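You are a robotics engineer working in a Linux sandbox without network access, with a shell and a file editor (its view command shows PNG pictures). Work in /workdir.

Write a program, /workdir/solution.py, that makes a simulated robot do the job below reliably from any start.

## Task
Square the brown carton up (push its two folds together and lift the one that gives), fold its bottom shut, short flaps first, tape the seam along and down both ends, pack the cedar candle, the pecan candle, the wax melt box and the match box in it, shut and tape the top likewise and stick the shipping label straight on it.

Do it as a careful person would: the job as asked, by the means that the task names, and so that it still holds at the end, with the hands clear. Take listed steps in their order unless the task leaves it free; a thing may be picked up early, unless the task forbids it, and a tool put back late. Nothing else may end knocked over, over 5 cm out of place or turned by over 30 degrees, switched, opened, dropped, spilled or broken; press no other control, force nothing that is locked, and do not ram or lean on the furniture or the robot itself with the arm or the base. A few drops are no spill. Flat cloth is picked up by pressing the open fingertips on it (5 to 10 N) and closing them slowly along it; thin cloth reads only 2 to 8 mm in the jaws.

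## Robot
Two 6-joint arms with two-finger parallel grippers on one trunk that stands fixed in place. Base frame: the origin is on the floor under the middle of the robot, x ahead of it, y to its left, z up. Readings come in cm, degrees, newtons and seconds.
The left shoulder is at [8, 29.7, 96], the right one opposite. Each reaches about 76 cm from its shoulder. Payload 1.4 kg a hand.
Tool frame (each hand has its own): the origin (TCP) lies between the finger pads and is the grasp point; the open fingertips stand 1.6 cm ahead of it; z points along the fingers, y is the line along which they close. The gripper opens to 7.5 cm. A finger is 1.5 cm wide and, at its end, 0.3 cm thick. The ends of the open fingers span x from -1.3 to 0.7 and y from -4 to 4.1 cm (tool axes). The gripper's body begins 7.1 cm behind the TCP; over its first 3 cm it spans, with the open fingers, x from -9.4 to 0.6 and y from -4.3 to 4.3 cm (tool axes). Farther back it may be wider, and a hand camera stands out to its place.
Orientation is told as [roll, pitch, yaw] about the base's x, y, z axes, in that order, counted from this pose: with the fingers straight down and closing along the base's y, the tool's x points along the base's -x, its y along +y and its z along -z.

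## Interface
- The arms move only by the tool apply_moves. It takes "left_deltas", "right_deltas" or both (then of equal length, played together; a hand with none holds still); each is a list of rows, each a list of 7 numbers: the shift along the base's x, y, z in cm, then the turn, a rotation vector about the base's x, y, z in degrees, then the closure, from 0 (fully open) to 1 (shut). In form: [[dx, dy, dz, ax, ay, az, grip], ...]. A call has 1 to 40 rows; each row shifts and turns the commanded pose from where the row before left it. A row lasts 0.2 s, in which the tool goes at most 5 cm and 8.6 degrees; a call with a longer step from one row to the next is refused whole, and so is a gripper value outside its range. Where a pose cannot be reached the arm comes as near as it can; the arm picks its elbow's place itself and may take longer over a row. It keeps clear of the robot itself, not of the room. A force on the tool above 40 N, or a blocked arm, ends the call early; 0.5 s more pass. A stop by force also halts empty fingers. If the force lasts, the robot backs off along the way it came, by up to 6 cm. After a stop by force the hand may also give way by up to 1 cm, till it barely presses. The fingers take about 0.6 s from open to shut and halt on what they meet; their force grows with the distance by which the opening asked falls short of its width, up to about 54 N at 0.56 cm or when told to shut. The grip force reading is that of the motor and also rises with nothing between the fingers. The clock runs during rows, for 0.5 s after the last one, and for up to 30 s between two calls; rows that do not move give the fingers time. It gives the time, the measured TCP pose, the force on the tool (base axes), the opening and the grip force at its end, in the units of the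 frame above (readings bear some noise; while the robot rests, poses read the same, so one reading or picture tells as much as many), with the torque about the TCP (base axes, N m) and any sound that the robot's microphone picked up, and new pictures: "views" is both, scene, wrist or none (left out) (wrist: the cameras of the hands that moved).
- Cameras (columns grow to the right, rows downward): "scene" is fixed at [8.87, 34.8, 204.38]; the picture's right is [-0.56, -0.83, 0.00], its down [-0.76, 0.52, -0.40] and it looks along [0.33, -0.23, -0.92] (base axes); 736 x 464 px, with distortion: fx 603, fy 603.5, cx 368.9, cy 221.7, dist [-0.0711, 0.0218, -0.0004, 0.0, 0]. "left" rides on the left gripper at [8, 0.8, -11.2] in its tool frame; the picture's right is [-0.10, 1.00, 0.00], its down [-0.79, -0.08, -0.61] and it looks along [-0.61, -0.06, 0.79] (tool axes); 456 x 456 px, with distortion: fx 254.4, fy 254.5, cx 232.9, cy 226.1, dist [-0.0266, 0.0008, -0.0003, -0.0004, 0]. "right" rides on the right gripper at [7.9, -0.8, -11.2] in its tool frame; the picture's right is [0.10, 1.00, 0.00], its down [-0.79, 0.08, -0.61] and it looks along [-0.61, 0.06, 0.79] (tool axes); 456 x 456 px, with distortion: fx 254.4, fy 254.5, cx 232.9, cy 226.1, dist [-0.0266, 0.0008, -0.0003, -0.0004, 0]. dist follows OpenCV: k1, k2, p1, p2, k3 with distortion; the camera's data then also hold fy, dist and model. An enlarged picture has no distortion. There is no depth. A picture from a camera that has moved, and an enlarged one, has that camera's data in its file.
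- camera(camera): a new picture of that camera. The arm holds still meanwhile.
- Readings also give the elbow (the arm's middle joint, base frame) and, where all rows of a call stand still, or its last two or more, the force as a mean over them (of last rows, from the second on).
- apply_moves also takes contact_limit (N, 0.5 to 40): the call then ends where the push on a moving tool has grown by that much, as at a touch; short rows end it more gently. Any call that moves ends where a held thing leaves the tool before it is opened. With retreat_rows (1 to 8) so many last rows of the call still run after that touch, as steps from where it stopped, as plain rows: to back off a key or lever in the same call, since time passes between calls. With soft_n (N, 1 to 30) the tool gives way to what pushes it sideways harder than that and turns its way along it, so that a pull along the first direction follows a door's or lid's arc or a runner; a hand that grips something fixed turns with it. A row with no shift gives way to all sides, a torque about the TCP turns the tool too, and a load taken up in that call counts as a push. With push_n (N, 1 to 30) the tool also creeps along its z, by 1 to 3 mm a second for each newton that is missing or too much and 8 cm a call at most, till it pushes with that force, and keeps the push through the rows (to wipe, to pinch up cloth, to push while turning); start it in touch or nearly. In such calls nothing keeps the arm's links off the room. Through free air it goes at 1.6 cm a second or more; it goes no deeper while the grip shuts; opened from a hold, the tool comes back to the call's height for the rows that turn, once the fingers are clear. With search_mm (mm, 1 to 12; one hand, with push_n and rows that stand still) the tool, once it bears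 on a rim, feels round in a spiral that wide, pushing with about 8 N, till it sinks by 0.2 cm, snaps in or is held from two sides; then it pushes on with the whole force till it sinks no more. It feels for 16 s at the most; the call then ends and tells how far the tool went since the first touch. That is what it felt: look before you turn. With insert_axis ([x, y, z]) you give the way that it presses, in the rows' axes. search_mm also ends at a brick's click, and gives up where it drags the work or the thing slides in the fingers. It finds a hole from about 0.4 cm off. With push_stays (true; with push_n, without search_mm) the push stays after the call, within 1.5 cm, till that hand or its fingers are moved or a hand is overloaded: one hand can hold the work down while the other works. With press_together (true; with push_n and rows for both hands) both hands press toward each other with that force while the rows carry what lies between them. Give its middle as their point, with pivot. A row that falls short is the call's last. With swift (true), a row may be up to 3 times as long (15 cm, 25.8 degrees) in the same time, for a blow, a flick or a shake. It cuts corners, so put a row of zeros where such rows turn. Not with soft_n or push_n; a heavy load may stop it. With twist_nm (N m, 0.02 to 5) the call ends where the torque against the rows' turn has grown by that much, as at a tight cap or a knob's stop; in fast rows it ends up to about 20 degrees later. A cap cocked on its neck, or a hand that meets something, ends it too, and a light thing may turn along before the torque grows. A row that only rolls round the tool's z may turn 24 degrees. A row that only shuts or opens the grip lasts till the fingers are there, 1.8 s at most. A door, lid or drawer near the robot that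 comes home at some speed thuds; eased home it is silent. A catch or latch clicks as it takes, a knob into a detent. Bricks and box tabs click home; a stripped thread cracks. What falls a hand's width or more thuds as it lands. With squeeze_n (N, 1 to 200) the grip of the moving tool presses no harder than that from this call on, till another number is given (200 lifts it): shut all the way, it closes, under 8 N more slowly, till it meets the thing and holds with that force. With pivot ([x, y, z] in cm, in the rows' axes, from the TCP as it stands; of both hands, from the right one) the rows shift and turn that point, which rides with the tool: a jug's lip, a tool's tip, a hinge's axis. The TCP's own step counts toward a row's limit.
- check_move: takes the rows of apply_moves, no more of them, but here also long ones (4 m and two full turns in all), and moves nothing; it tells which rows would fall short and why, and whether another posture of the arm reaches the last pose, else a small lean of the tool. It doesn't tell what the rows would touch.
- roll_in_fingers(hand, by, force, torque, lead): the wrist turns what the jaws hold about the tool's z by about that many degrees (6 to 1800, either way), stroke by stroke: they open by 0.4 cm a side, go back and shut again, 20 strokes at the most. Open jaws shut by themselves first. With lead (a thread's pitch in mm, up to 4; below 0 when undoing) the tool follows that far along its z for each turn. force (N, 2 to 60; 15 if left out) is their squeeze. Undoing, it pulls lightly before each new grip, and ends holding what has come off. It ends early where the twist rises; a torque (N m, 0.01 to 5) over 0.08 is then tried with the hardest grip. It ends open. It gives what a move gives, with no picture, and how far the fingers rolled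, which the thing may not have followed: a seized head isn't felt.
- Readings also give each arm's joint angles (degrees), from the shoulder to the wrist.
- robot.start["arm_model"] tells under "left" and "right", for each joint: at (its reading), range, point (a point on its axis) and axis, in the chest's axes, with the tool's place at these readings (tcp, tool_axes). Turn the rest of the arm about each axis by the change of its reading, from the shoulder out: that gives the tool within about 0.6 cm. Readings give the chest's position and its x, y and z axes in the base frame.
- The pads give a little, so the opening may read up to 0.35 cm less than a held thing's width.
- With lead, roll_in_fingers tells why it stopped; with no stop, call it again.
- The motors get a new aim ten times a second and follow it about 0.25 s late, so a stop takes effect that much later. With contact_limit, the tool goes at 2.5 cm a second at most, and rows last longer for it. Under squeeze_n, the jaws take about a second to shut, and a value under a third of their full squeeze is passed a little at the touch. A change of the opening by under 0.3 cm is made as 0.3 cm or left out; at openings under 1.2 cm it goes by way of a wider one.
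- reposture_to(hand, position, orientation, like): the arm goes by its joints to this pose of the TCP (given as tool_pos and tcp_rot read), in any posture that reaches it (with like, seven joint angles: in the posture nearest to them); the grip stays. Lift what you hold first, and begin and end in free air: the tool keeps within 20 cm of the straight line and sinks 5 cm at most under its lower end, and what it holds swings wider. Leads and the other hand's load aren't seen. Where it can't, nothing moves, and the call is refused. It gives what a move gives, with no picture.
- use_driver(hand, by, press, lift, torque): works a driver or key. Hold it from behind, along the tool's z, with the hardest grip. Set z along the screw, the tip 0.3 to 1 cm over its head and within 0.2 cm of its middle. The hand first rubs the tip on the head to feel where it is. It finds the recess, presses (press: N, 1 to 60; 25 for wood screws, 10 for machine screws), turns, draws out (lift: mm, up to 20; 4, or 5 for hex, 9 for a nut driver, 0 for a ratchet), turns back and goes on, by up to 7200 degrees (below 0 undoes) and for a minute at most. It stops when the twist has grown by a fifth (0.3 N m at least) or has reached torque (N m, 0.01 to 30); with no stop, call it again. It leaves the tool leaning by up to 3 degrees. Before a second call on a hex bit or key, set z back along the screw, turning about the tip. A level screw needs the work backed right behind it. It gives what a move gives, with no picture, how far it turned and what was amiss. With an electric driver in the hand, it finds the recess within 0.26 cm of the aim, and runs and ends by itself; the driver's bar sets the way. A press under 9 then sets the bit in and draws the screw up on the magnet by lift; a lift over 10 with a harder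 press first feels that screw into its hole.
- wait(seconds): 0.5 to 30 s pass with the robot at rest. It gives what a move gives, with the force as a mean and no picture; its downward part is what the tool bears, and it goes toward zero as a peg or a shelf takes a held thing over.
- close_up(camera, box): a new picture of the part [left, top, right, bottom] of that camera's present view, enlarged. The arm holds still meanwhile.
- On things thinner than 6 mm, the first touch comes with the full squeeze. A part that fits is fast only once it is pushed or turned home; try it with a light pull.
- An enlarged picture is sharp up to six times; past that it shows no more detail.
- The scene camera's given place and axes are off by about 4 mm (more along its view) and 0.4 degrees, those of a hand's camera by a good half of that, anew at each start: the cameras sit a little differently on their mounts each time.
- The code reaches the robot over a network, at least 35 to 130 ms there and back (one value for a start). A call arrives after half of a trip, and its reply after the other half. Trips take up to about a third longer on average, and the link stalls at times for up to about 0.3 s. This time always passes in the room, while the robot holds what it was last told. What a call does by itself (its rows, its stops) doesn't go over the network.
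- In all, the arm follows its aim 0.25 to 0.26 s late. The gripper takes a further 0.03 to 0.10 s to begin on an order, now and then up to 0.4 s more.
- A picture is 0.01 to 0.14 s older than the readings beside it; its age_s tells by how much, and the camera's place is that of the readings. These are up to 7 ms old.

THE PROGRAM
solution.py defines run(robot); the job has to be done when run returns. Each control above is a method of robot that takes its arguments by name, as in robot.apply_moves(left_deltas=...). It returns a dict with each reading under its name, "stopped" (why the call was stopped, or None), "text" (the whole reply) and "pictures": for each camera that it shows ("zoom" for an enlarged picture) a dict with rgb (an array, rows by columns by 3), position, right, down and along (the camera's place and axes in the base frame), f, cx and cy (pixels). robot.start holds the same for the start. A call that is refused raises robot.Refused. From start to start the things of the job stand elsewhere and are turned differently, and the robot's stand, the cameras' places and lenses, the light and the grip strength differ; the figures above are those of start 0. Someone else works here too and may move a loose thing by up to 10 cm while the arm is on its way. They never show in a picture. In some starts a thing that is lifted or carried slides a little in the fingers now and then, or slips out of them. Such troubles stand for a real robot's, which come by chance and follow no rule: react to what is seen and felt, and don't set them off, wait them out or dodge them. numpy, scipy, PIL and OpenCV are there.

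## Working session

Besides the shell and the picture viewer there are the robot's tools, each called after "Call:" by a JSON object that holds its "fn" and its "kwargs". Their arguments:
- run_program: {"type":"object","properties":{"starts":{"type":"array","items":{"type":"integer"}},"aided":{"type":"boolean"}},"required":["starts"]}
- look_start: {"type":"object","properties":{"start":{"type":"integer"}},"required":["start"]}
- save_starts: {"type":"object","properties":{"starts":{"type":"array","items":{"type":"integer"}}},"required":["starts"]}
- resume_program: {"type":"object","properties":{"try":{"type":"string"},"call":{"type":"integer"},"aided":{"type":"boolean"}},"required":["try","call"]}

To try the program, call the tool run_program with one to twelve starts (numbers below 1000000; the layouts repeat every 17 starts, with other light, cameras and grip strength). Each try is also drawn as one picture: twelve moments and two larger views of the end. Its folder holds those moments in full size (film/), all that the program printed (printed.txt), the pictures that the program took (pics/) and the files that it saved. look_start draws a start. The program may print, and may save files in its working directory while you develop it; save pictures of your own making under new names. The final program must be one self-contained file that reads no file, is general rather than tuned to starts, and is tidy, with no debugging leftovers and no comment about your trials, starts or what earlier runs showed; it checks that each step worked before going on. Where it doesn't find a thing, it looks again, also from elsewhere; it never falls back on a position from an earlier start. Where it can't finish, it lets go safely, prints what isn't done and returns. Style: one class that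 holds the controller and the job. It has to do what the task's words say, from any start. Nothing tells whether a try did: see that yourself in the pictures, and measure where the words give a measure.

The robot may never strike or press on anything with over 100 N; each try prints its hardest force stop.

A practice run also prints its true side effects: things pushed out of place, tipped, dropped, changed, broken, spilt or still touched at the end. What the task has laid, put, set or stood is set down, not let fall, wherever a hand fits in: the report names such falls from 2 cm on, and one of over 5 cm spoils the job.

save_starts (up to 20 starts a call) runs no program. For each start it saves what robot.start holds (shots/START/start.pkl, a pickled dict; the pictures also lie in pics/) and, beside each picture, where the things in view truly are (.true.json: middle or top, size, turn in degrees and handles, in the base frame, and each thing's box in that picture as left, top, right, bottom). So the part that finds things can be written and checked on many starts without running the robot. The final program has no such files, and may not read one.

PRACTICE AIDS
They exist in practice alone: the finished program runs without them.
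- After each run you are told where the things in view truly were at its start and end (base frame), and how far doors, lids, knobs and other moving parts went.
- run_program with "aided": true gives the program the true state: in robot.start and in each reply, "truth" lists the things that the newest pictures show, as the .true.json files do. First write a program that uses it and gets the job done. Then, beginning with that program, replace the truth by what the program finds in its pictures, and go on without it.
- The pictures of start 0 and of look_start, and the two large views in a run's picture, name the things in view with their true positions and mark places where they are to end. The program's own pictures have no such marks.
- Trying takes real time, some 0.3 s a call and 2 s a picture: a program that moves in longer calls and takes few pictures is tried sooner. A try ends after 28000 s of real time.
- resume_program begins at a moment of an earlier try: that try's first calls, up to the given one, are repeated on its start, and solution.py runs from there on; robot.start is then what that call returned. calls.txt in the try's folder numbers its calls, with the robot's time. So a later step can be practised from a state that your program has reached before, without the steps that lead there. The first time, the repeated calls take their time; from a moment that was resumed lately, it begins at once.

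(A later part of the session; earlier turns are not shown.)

```bash
cd /workdir && ls && wc -l src/*.py && cat src/p0_geom.py
```

```text
dev
pics
runs
shots
solution.py
src
start0
  108 src/dev.py
  455 src/p0_geom.py
  249 src/p0_vis.py
  191 src/p1_ctl.py
  241 src/p2_see.py
  154 src/p3_open.py
   46 src/p4_turn.py
   67 src/p5_fold.py
   47 src/p6_gun.py
 1558 total
"""Makes up a flat carton, packs it, tapes it and labels it with a two-armed robot.

Lengths are in cm, angles in degrees, forces in N. Poses are 4 x 4 matrices in the base frame.
"""
import itertools

import cv2
import numpy as np
from scipy.optimize import least_squares
from scipy.spatial.transform import Rotation

X, Y, Z = np.eye(3)
DOWN = np.diag([-1., 1., -1.])
SIDE = {'left': 1, 'right': -1}
OTHER = {'left': 'right', 'right': 'left'}
TABLE, TRAY = 76., 76.4
FREE_AIR = 3.

# The arms. Joints: swing, shoulder, elbow, wrist pitch, wrist yaw, roll.
SHOULDER_OUT, UPPER_ARM, FOREARM, WRIST_LINK = 2., 26.4, 25.22, 7.4
WRIST = np.array([-4.4, 0, -16.63])
FINGERTIP = np.array([0, 0, 1.6])
TIP_BALLS = 16
PALM = np.array([.65, 0, -2.2])
JOINT_LOW = np.array([-140, -88, 3, -74.2, -88, -118])
JOINT_HIGH = np.array([140, 118, 161.2, 101.8, 88, 118])
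LINK_GUARD = np.array([.6, .3, 1.1, 2.9, 1, 0, 0, 0, 0, 1.5, 1])
JOINT_STIFFNESS = np.array([80., 80, 80, 10, 10, 10])
# How large the errors usually are. An arm's: six joint offsets, its camera's shift and turn, its base's shift and tilt.
ARM_ERRORS = np.array([1, 1, 1, 2.5, 2, 2, .2, .2, .25, .25, .25, .25, .8, .8, .5, .6, .6])
SCENE_ERRORS = np.array([.4, .4, .5, .35, .35, .35])
JOINT_PLAY = .2
GOOD_FIT = .42
CAMERA, SIGHT = np.array([8, 0, -11.2]), np.array([-.22, 0, .975])

# The carton. Its frame has x toward the left wall, y toward the back wall and z toward the top.
LENGTH, WIDTH, CARD, FLAP = 21., 14.5, .35, 7.35
LONG_HINGE, SHORT_HINGE = 5.1, 4.7
LONG_WALLS = ('front', 'back')
WALLS = {'front': LENGTH, 'back': LENGTH, 'left': WIDTH, 'right': WIDTH}
HINGE = {wall: LONG_HINGE if wall in LONG_WALLS else SHORT_HINGE for wall in WALLS}
REACH = LONG_HINGE + FLAP
FLAT, OVERBEND = 2., 135.
ENTRY_GAP, ENTRY_LEAN = .7, {'left': -25, 'right': -15}
PINCH = 8.
CREASE_DEPTH = 3.2

# The tape gun. Its frame has its origin at the head end of the handle, x toward the head and z along the roll's axis.
GUN_HEIGHT, GUN_WEIGHT = 2.9, 5.
HUB, HUB_RADIUS, HANDLE = np.array([5.9, 2.8, 2.5]), 3.67, np.array([-6.5, 0, 0])
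GUN_CENTRE, ROLLER, ROLLER_RADIUS = np.array([4., 1, 0]), np.array([16.55, -3.3, 0]), 1.2
GUN_BALLS = np.array([(x, 0, 0, 1.7) for x in (-11.5, -9, -6.5, -4, -1.5)]
                     + [(6.15 + 2.7 * np.cos(a), 2.7 + 2.7 * np.sin(a), 0, 3.1) for a in np.arange(8) * np.pi / 4]
                     + [(x, y, z, 1.3) for x, y in ((1, -1.3), (8, -2), (13, -2), (16.5, -3.3)) for z in (-1.7, 1.7)])

# The label lies on its feeder. Its frame has x toward its far end.
LABEL_LENGTH, LABEL_WIDTH, LABEL_HEIGHT = 11.4, 7.6, 83.5

# Colours as the direction and its spread in the plane of log(red / green) and log(blue / green).
HUES = {'green': (-138, 25), 'orange': (-54, 14), 'red': (-10, 17), 'purple': (55, 35), 'teal': (178, 20)}


def vec(*values):
    return np.array(values, float)


def unit(v):
    return v / np.linalg.norm(v, axis=-1, keepdims=True)


def sin(degrees):
    return np.sin(np.radians(degrees))


def cos(degrees):
    return np.cos(np.radians(degrees))


def heading(v):
    return np.degrees(np.arctan2(v[1], v[0]))


def wrap(degrees, period=360):
    return (degrees + period / 2) % period - period / 2


def rot(axis, degrees):
    return Rotation.from_rotvec(unit(np.asarray(axis, float)) * degrees, degrees=True).as_matrix()


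def rotvec(R):
    return Rotation.from_matrix(R).as_rotvec(degrees=True)


def axes(z, x):
    """The rotation whose z is the given one and whose x is as near to the given one as can be."""
    z = unit(np.asarray(z, float))
    x = unit(x - z * np.dot(x, z))
    return np.column_stack([x, np.cross(z, x), z])


def pose(position=(0, 0, 0), R=np.eye(3)):
    M = np.eye(4)
    M[:3, :3], M[:3, 3] = R, position
    return M


def tip_pose(point, R, aside=0.):
    """The tool pose that has the end of the fingers, or a place so far aside of it along y, at this point."""
    return pose(point - R @ (FINGERTIP + aside * Y), R)


def leaning(yaw=0., outward=0., leftward=0.):
    """The tool's axes with the fingers swung from straight down, all then turned by the yaw."""
    return rot(Z, yaw) @ rot(X, leftward) @ rot(Y, -outward) @ DOWN


def nudge(p, point):
    """A shift by the first three values and a turn about the point by the last three."""
    return pose(point + p[:3], Rotation.from_rotvec(p[3:], degrees=True).as_matrix()) @ pose(-point)


def apply(M, points):
    return np.asarray(points, float) @ M[:3, :3].T + M[:3, 3]


def inverse(M):
    return np.linalg.inv(M)


def shifted(M, step):
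    return pose(step) @ M


def backed(M, distance):
    return M @ pose((0, 0, -distance))


def turned(M, point, axis, degrees):
    R = rot(axis, degrees)
    return pose(point - R @ point, R) @ M


def blend(A, B, s):
    turn = Rotation.from_rotvec(s * rotvec(B[:3, :3] @ A[:3, :3].T), degrees=True).as_matrix()
    return pose(A[:3, 3] + s * (B[:3, 3] - A[:3, 3]), turn @ A[:3, :3])


def steps_between(A, B, step, turn):
    far = max(np.linalg.norm(B[:3, 3] - A[:3, 3]) / step, np.linalg.norm(rotvec(B[:3, :3] @ A[:3, :3].T)) / turn)
    return max(1, int(np.ceil(far - 1e-6)))


def densified(poses, step=3., turn=10.):
    out = [poses[0]]
    for A, B in zip(poses, poses[1:]):
        n = steps_between(A, B, step, turn)
        out += [blend(A, B, k / n) for k in range(1, n + 1)]
    return np.array(out)


def in_step(paths, step, turn):
    """Cuts the hands' paths into equally many short steps, so that they reach their waypoints together."""
    rows = {hand: [path[0]] for hand, path in paths.items()}
    for i in range(max(map(len, paths.values())) - 1):
        legs = {hand: (path[min(i, len(path) - 1)], path[min(i + 1, len(path) - 1)]) for hand, path in paths.items()}
        n = max(steps_between(A, B, step, turn) for A, B in legs.values())
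        for hand, (A, B) in legs.items():
            rows[hand] += [blend(A, B, k / n) for k in range(1, n + 1)]
    return rows


def arm_base(hand):
    return vec(6, 30 * SIDE[hand], 96)


def solve_joints(hand, M, offsets=0., give=0.):
    """The joint angles for tool poses, and how far inside their limits they are (below 0: out of reach).

    Give: the degrees that the wrist's joints have to keep in hand in order to press.
    """
    R = M[..., :3, :3]
    wrist = M[..., :3, 3] + R @ WRIST - arm_base(hand)
    swing = np.arctan2(wrist[..., 1], wrist[..., 0])
    out = np.stack([np.cos(swing), np.sin(swing), 0 * swing], -1)
    z = R[..., 2]
    pitch = np.arctan2((z * out).sum(-1), -z[..., 2])
    r = (wrist * out).sum(-1) - SHOULDER_OUT - WRIST_LINK * np.sin(pitch)
    up = wrist[..., 2] + WRIST_LINK * np.cos(pitch)
    span = np.hypot(r, up)
    elbow = np.arccos(np.clip((span ** 2 - UPPER_ARM ** 2 - FOREARM ** 2) / (2 * UPPER_ARM * FOREARM), -1, 1))
    shoulder = np.arctan2(r, up) - np.arctan2(FOREARM * np.sin(elbow), UPPER_ARM + FOREARM * np.cos(elbow))
    k = out * np.cos(pitch)[..., None] + Z * np.sin(pitch)[..., None]
    yaw = np.arcsin(np.clip((z * np.cross(Z, out)).sum(-1), -1, 1))
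    roll = np.arctan2((R[..., 1] * k).sum(-1), -(R[..., 0] * k).sum(-1))
    q = wrap(np.degrees(np.stack([swing, shoulder, elbow, np.pi - pitch - shoulder - elbow, yaw, roll], -1)))
    margin = (np.minimum(q - offsets - JOINT_LOW, JOINT_HIGH - q + offsets) - give * (np.arange(6) > 2)).min(-1)
    return q, np.minimum(margin, 15 * (UPPER_ARM + FOREARM - 0.5 - span))


def arm_frames(hand, q):
    """The tool poses for joint angles, with a point on each joint's axis and that axis."""
    swing, shoulder, elbow, bend, yaw, roll = np.radians(np.moveaxis(q, -1, 0))[..., None]
    out = X * np.cos(swing) + Y * np.sin(swing)
    side = np.cross(Z, out)
    link = lambda a: out * np.sin(a) + Z * np.cos(a)
    total = shoulder + elbow + bend
    p0 = arm_base(hand) + 0 * out
    p1 = p0 + SHOULDER_OUT * out
    p2 = p1 + UPPER_ARM * link(shoulder)
    p3 = p2 + FOREARM * link(shoulder + elbow)
    p4 = p3 + WRIST_LINK * link(total)
    k = link(total - np.pi / 2)
    z = link(total) * np.cos(yaw) + side * np.sin(yaw)
    x = -k * np.cos(roll) - np.cross(z, k) * np.sin(roll)
    M = np.zeros(q.shape[:-1] + (4, 4))
    M[..., :3, :3] = np.stack([x, np.cross(z, x), z], -1)
    M[..., :3, 3] = p4 - M[..., :3, :3] @ WRIST
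    M[..., 3, 3] = 1
    return M, np.stack([p0, p1, p2, p3, p4, p4], -2), np.stack([Z + 0 * z, side, side, side, k, z], -2)


def loaded(hand, M, force, point=None):
    """The command that leaves the soft arm at M while the tool exerts this force at the point."""
    q = solve_joints(hand, M)[0]
    _, points, joint_axes = arm_frames(hand, q)
    point = apply(M, FINGERTIP) if point is None else point
    torque = np.cross(joint_axes, point - points) @ force / 100
    return arm_frames(hand, np.clip(q + np.degrees(torque / JOINT_STIFFNESS), JOINT_LOW + 1, JOINT_HIGH - 1))[0]


def base_error(hand, errors):
    return nudge(np.r_[errors[12:], 0], arm_base(hand))


def true_pose(hand, read, errors):
    """Where the tool truly is when the arm, which has these errors, reads that pose."""
    return base_error(hand, errors) @ arm_frames(hand, solve_joints(hand, read)[0] + errors[:6])[0]


def read_pose(hand, true, errors):
    return arm_frames(hand, solve_joints(hand, inverse(base_error(hand, errors)) @ true)[0] - errors[:6])[0]


def camera_error(hand, read, errors):
    """The motion that takes the hand's camera from where it is read to where it truly is."""
    return true_pose(hand, read, errors) @ nudge(errors[6:12], CAMERA) @ inverse(read)


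def hand_balls(hand, gap):
    """Balls (x, y, z, radius in the tool frame) that cover the fingers, the gripper's body and its camera."""
    balls = []
    for z, out, radius, xs in ((1.35, .15, .25, (-.35, .35)), (0, .3, .35, (.25, -.6, -1.3)),
                               (-2, .55, .6, (0, -1.5, -3)), (-4.3, 1.1, 1, (-.4, -2.5, -4.5)),
                               (-5.8, 1.9, 1, (-.4, -3, -6, -8.5))):
        balls += [(x, s * (gap / 2 + out), z, radius) for s in (-1, 1) for x in xs]
    balls += [(x, y, -7.5, 1.3) for x in (-.6, -4.4, -8.2) for y in (-3.1, 0, 3.1)]
    balls += [(-8.3, 0, -9.5, 1.5), (-4.4, 0, -10.5, 3), (-4.4, 0, -13.5, 3.1), (-4.4, 0, -16.6, 3.3)]
    balls += [(x, SIDE[hand] * .5, -11.5, .7) for x in (1, 2.5, 4, 5.5)] + [(8.7, SIDE[hand] * .8, -11.8, 1.8)]
    return np.array(balls)


def arm_balls(hand, q, tool_balls):
    """Balls in the base frame that cover the arm, after those that ride on its tool."""
    M, points, joint_axes = arm_frames(hand, q)
    shoulder, elbow, pitch, wrist = np.moveaxis(points[..., 1:5, :], -2, 0)
    k, along = joint_axes[..., 4, :], unit(pitch - elbow)
    knee = elbow + 5.8 * np.cross(along, joint_axes[..., 2, :]) + 1.4 * along
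    links = [(wrist + 5.3 * k, 3.7), ((wrist + 4 * k + pitch) / 2, 3.7), (pitch, 4.4), (elbow, 5), (knee, 4.6)]
    links += [(knee + (pitch - knee) * t, 3.9) for t in (.2, .4, .6, .8)]
    links += [(elbow + (shoulder - elbow) * t, 3.9) for t in (.2, .4)]
    riding = np.einsum('...ij,kj->...ki', M[..., :3, :3], tool_balls[:, :3]) + M[..., None, :3, 3]
    centres = np.concatenate([riding, np.stack([p for p, _ in links], -2)], -2)
    radii = np.r_[tool_balls[:, 3], [r for _, r in links]]
    return np.concatenate([centres, np.broadcast_to(radii[:, None], centres.shape[:-1] + (1,))], -1)


def box_gap(balls, box):
    """The least distance from the balls to a box given as (pose of its middle, half sizes)."""
    M, half = box
    d = np.abs((balls[..., :3] - M[:3, 3]) @ M[:3, :3]) - half
    return (np.linalg.norm(np.maximum(d, 0), axis=-1) + np.minimum(d.max(-1), 0) - balls[..., 3]).min(-1)


def arm_gap(balls, others):
    """The least distance between two arms, less what the robot itself keeps free round their links."""
    r, s = (b[..., 3] + np.r_[np.zeros(b.shape[-2] - len(LINK_GUARD)), LINK_GUARD] for b in (balls, others))
    d = np.linalg.norm(balls[..., :, None, :3] - others[..., None, :, :3], axis=-1)
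    return (d - r[..., :, None] - s[..., None, :]).min((-1, -2))


def box_corners(M, half):
    return apply(M, np.array(list(itertools.product((-1, 1), repeat=3))) * half)


def spun(degrees, axis=2):
    """A turn about the frame's x, y or z as a pose."""
    M, (i, j) = np.eye(4), ((1, 2), (2, 0), (0, 1))[axis]
    M[[i, i, j, j], [i, j, i, j]] = cos(degrees), -sin(degrees), sin(degrees), cos(degrees)
    return M


def wall_frame(wall, angle=90.):
    """The pose of the middle of a wall's inner face in the carton's frame, y inward."""
    if wall in LONG_WALLS:
        side = 1 if wall == 'back' else -1
        return pose(side * WIDTH / 2 * vec(-cos(angle), sin(angle), 0)) @ spun(90 + 90 * side)
    return pose(SIDE[wall] * LENGTH / 2 * X) @ spun(90 + 90 * SIDE[wall] - angle)


def flap_frame(wall, end, fold=0., angle=90.):
    """A flap's pose at the middle of its hinge: x along it, y toward its inner side, z out to its edge."""
    return wall_frame(wall, angle) @ pose((0, -CARD / 2, end * HINGE[wall]), np.diag([end, 1., end])) @ spun(-fold, 0)


def carton_plates(K, folds=None, angle=90.):
    """The walls and flaps as boxes. Folds holds the flaps' angles by (wall, end); end is 1 on top, -1 below."""
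    plates = {}
    for wall, width in WALLS.items():
        plates['carton ' + wall] = (K @ wall_frame(wall, angle) @ pose((0, -CARD / 2, 0)), vec(width / 2, CARD / 2, HINGE[wall]))
        for end in (1, -1):
            flap = flap_frame(wall, end, (folds or {}).get((wall, end), 0.), angle) @ pose((0, 0, FLAP / 2))
            plates[f'carton {wall} {end}'] = (K @ flap, vec(width / 2 - .3, CARD / 2, FLAP / 2))
    return plates


def plate_corners(plates):
    return np.concatenate([box_corners(*plate) for plate in plates.values()])


def plate_points(plates):
    grid = np.array([(x, 0, z) for x in np.linspace(-1, 1, 7) for z in (-1, 0, 1)])
    return np.concatenate([apply(M, grid * half) for M, half in plates.values()])


def standing(K, folds=None, angle=90.):
    """The carton's pose raised or lowered so that it rests on the table."""
    return shifted(K, (TABLE - plate_corners(carton_plates(K, folds, angle))[:, 2].min()) * Z)


def lying(flat, angle):
    """The carton's pose while it lies on its front wall, whose frame has x toward the top flaps."""
    return flat @ pose((0, -WIDTH / 2 * cos(angle), CARD + WIDTH / 2 * sin(angle)), np.column_stack([Y, Z, X]))


def lying_frame(K, angle):
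    """The frame of the front wall on which the carton lies."""
    return K @ inverse(lying(np.eye(4), angle))


def carry_path(start, end, corners, lift=1., count=12):
    """Carton poses from start to end with its lowest corner just clear of the table."""
    path = []
    for s in np.linspace(0, 1, count):
        K = blend(start, end, s)
        path.append(shifted(K, (TABLE + lift * min(1, 6 * s, 6 - 6 * s) - apply(K, corners)[:, 2].min()) * Z))


def project(picture, points):
    """The pixels at which a picture shows these points."""
    d = np.asarray(points, float) - picture['position']
    depth = np.maximum(d @ picture['along'], 1e-3)
    x, y = d @ picture['right'] / depth, d @ picture['down'] / depth
    if picture.get('dist') is not None:
        k1, k2, p1, p2, k3 = picture['dist']
        r = np.minimum(x * x + y * y, 2.5)
        g = 1 + r * (k1 + r * (k2 + r * k3))
        x, y = x * g + 2 * p1 * x * y + p2 * (r + 2 * x * x), y * g + p1 * (r + 2 * y * y) + 2 * p2 * x * y
    return np.stack([picture['f'] * x + picture['cx'], picture.get('fy', picture['f']) * y + picture['cy']], -1)


def in_view(picture, points, border=2):
    pixels = project(picture, points)
    return ((pixels > border).all(-1) & (pixels < np.array(picture['rgb'].shape[1::-1]) - 1 - border).all(-1)
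            & (unit(points - picture['position']) @ picture['along'] > .55))


def moved_picture(picture, M):
    """The picture as if its camera stood moved by M."""
    turn = {name: M[:3, :3] @ picture[name] for name in ('right', 'down', 'along')}
    return {**picture, **turn, 'position': apply(M, picture['position'])}


def rays(picture, pixels):
    pixels = np.asarray(pixels, float)
    K = np.array([[picture['f'], 0, picture['cx']], [0, picture.get('fy', picture['f']), picture['cy']], [0, 0, 1]])
    dist = None if picture.get('dist') is None else np.array(picture['dist'], float)
    n = cv2.undistortPoints(pixels.reshape(-1, 1, 2), K, dist).reshape(pixels.shape)
    return n[..., :1] * np.array(picture['right']) + n[..., 1:] * np.array(picture['down']) + picture['along']


def on_plane(picture, pixels, height):
    d = rays(picture, pixels)
    return picture['position'] + d * ((height - picture['position'][2]) / d[..., 2:])


def seen_at(picture, image, points):
    """The values of an image of the picture's size at a grid of points in space; zero outside of it."""
    pixels = project(picture, points).astype(np.float32)
    return cv2.remap(image, pixels[..., 0], pixels[..., 1], cv2.INTER_LINEAR)


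def grid(frame, xs, ys, z=0.):
    return apply(frame, np.stack(np.broadcast_arrays(xs[:, None], ys[None, :], z), -1))


def tint(picture, blur=1.):
    """For each pixel: the logs of red and of blue over green, and the log of green."""
    logs = np.log(cv2.GaussianBlur(picture['rgb'].astype(np.float32), (0, 0), blur) + 6)
    return np.dstack([logs[..., 0] - logs[..., 1], logs[..., 2] - logs[..., 1], logs[..., 1]])


def card_likeness(picture, inside):
    """From 1 where a pixel has the colour that the points on the carton have, to -1; 0 on the robot's black parts."""
    tints = tint(picture)
    samples = seen_at(picture, tints, inside).reshape(-1, 3)
    samples = samples[(samples[:, 0] > .05) & (samples[:, 1] < -.15)]
    if not len(samples):
        return np.zeros(tints.shape[:2], np.float32)
    card = np.median(samples[samples[:, 0] <= np.quantile(samples[:, 0], .7)], axis=0)
    apart = np.hypot((tints[..., 0] - card[0]) / .115, (tints[..., 1] - card[1]) / .22)
    black = (tints[..., 2] < card[2] - .45) & (np.hypot(tints[..., 0], tints[..., 1]) < .22)
    return np.where(black, 0, np.clip(2.5 * (1 - apart), -1, 1)).astype(np.float32)


def palm_pose(K, end, wall, style, angle):
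    """The pose of a hand whose fingers lie with their flat side on a flap's edge.

    Style: the place along the flap, the fingers' heading off the inward one, their dip at first and at last, the roll.
    """
    along, across, first, last, roll = np.moveaxis(np.asarray(style, float), -1, 0)
    dip = first + (last - first) * np.clip((angle - 40) / 45, 0, 1)
    R = Rotation.from_euler('ZXZ', np.stack([across, -90 - dip, 90 + roll], -1), degrees=True).as_matrix()
    edge = apply(flap_frame(wall, end, angle), np.stack(np.broadcast_arrays(along, -CARD / 2, FLAP), -1))
    M = np.zeros(R.shape[:-2] + (4, 4))
    M[..., :3, :3], M[..., :3, 3], M[..., 3, 3] = R, apply(inverse(flap_frame(wall, end)), edge) - R @ PALM, 1
    return K @ flap_frame(wall, end) @ M


def gun_grip(tilt, along, facing):
    """The tool's pose in the gun's frame: tilted toward the head, its camera on that side (facing 1) or behind (-1)."""
    return pose((along, 0, 0), axes(vec(sin(tilt), 0, -cos(tilt)), facing * X))


def gun_on(seam, along, height, lean):
    """The gun's pose with its roller at this place over the seam, the handle leaning back by so many degrees."""
    R = np.column_stack([vec(sin(lean), 0, -cos(lean)), vec(-cos(lean), 0, -sin(lean)), Y])
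    return seam @ pose(vec(along, 0, height) - R @ ROLLER, R)


def moved_balls(M, balls):
    return np.c_[apply(M, balls[:, :3]), balls[:, 3]]
```

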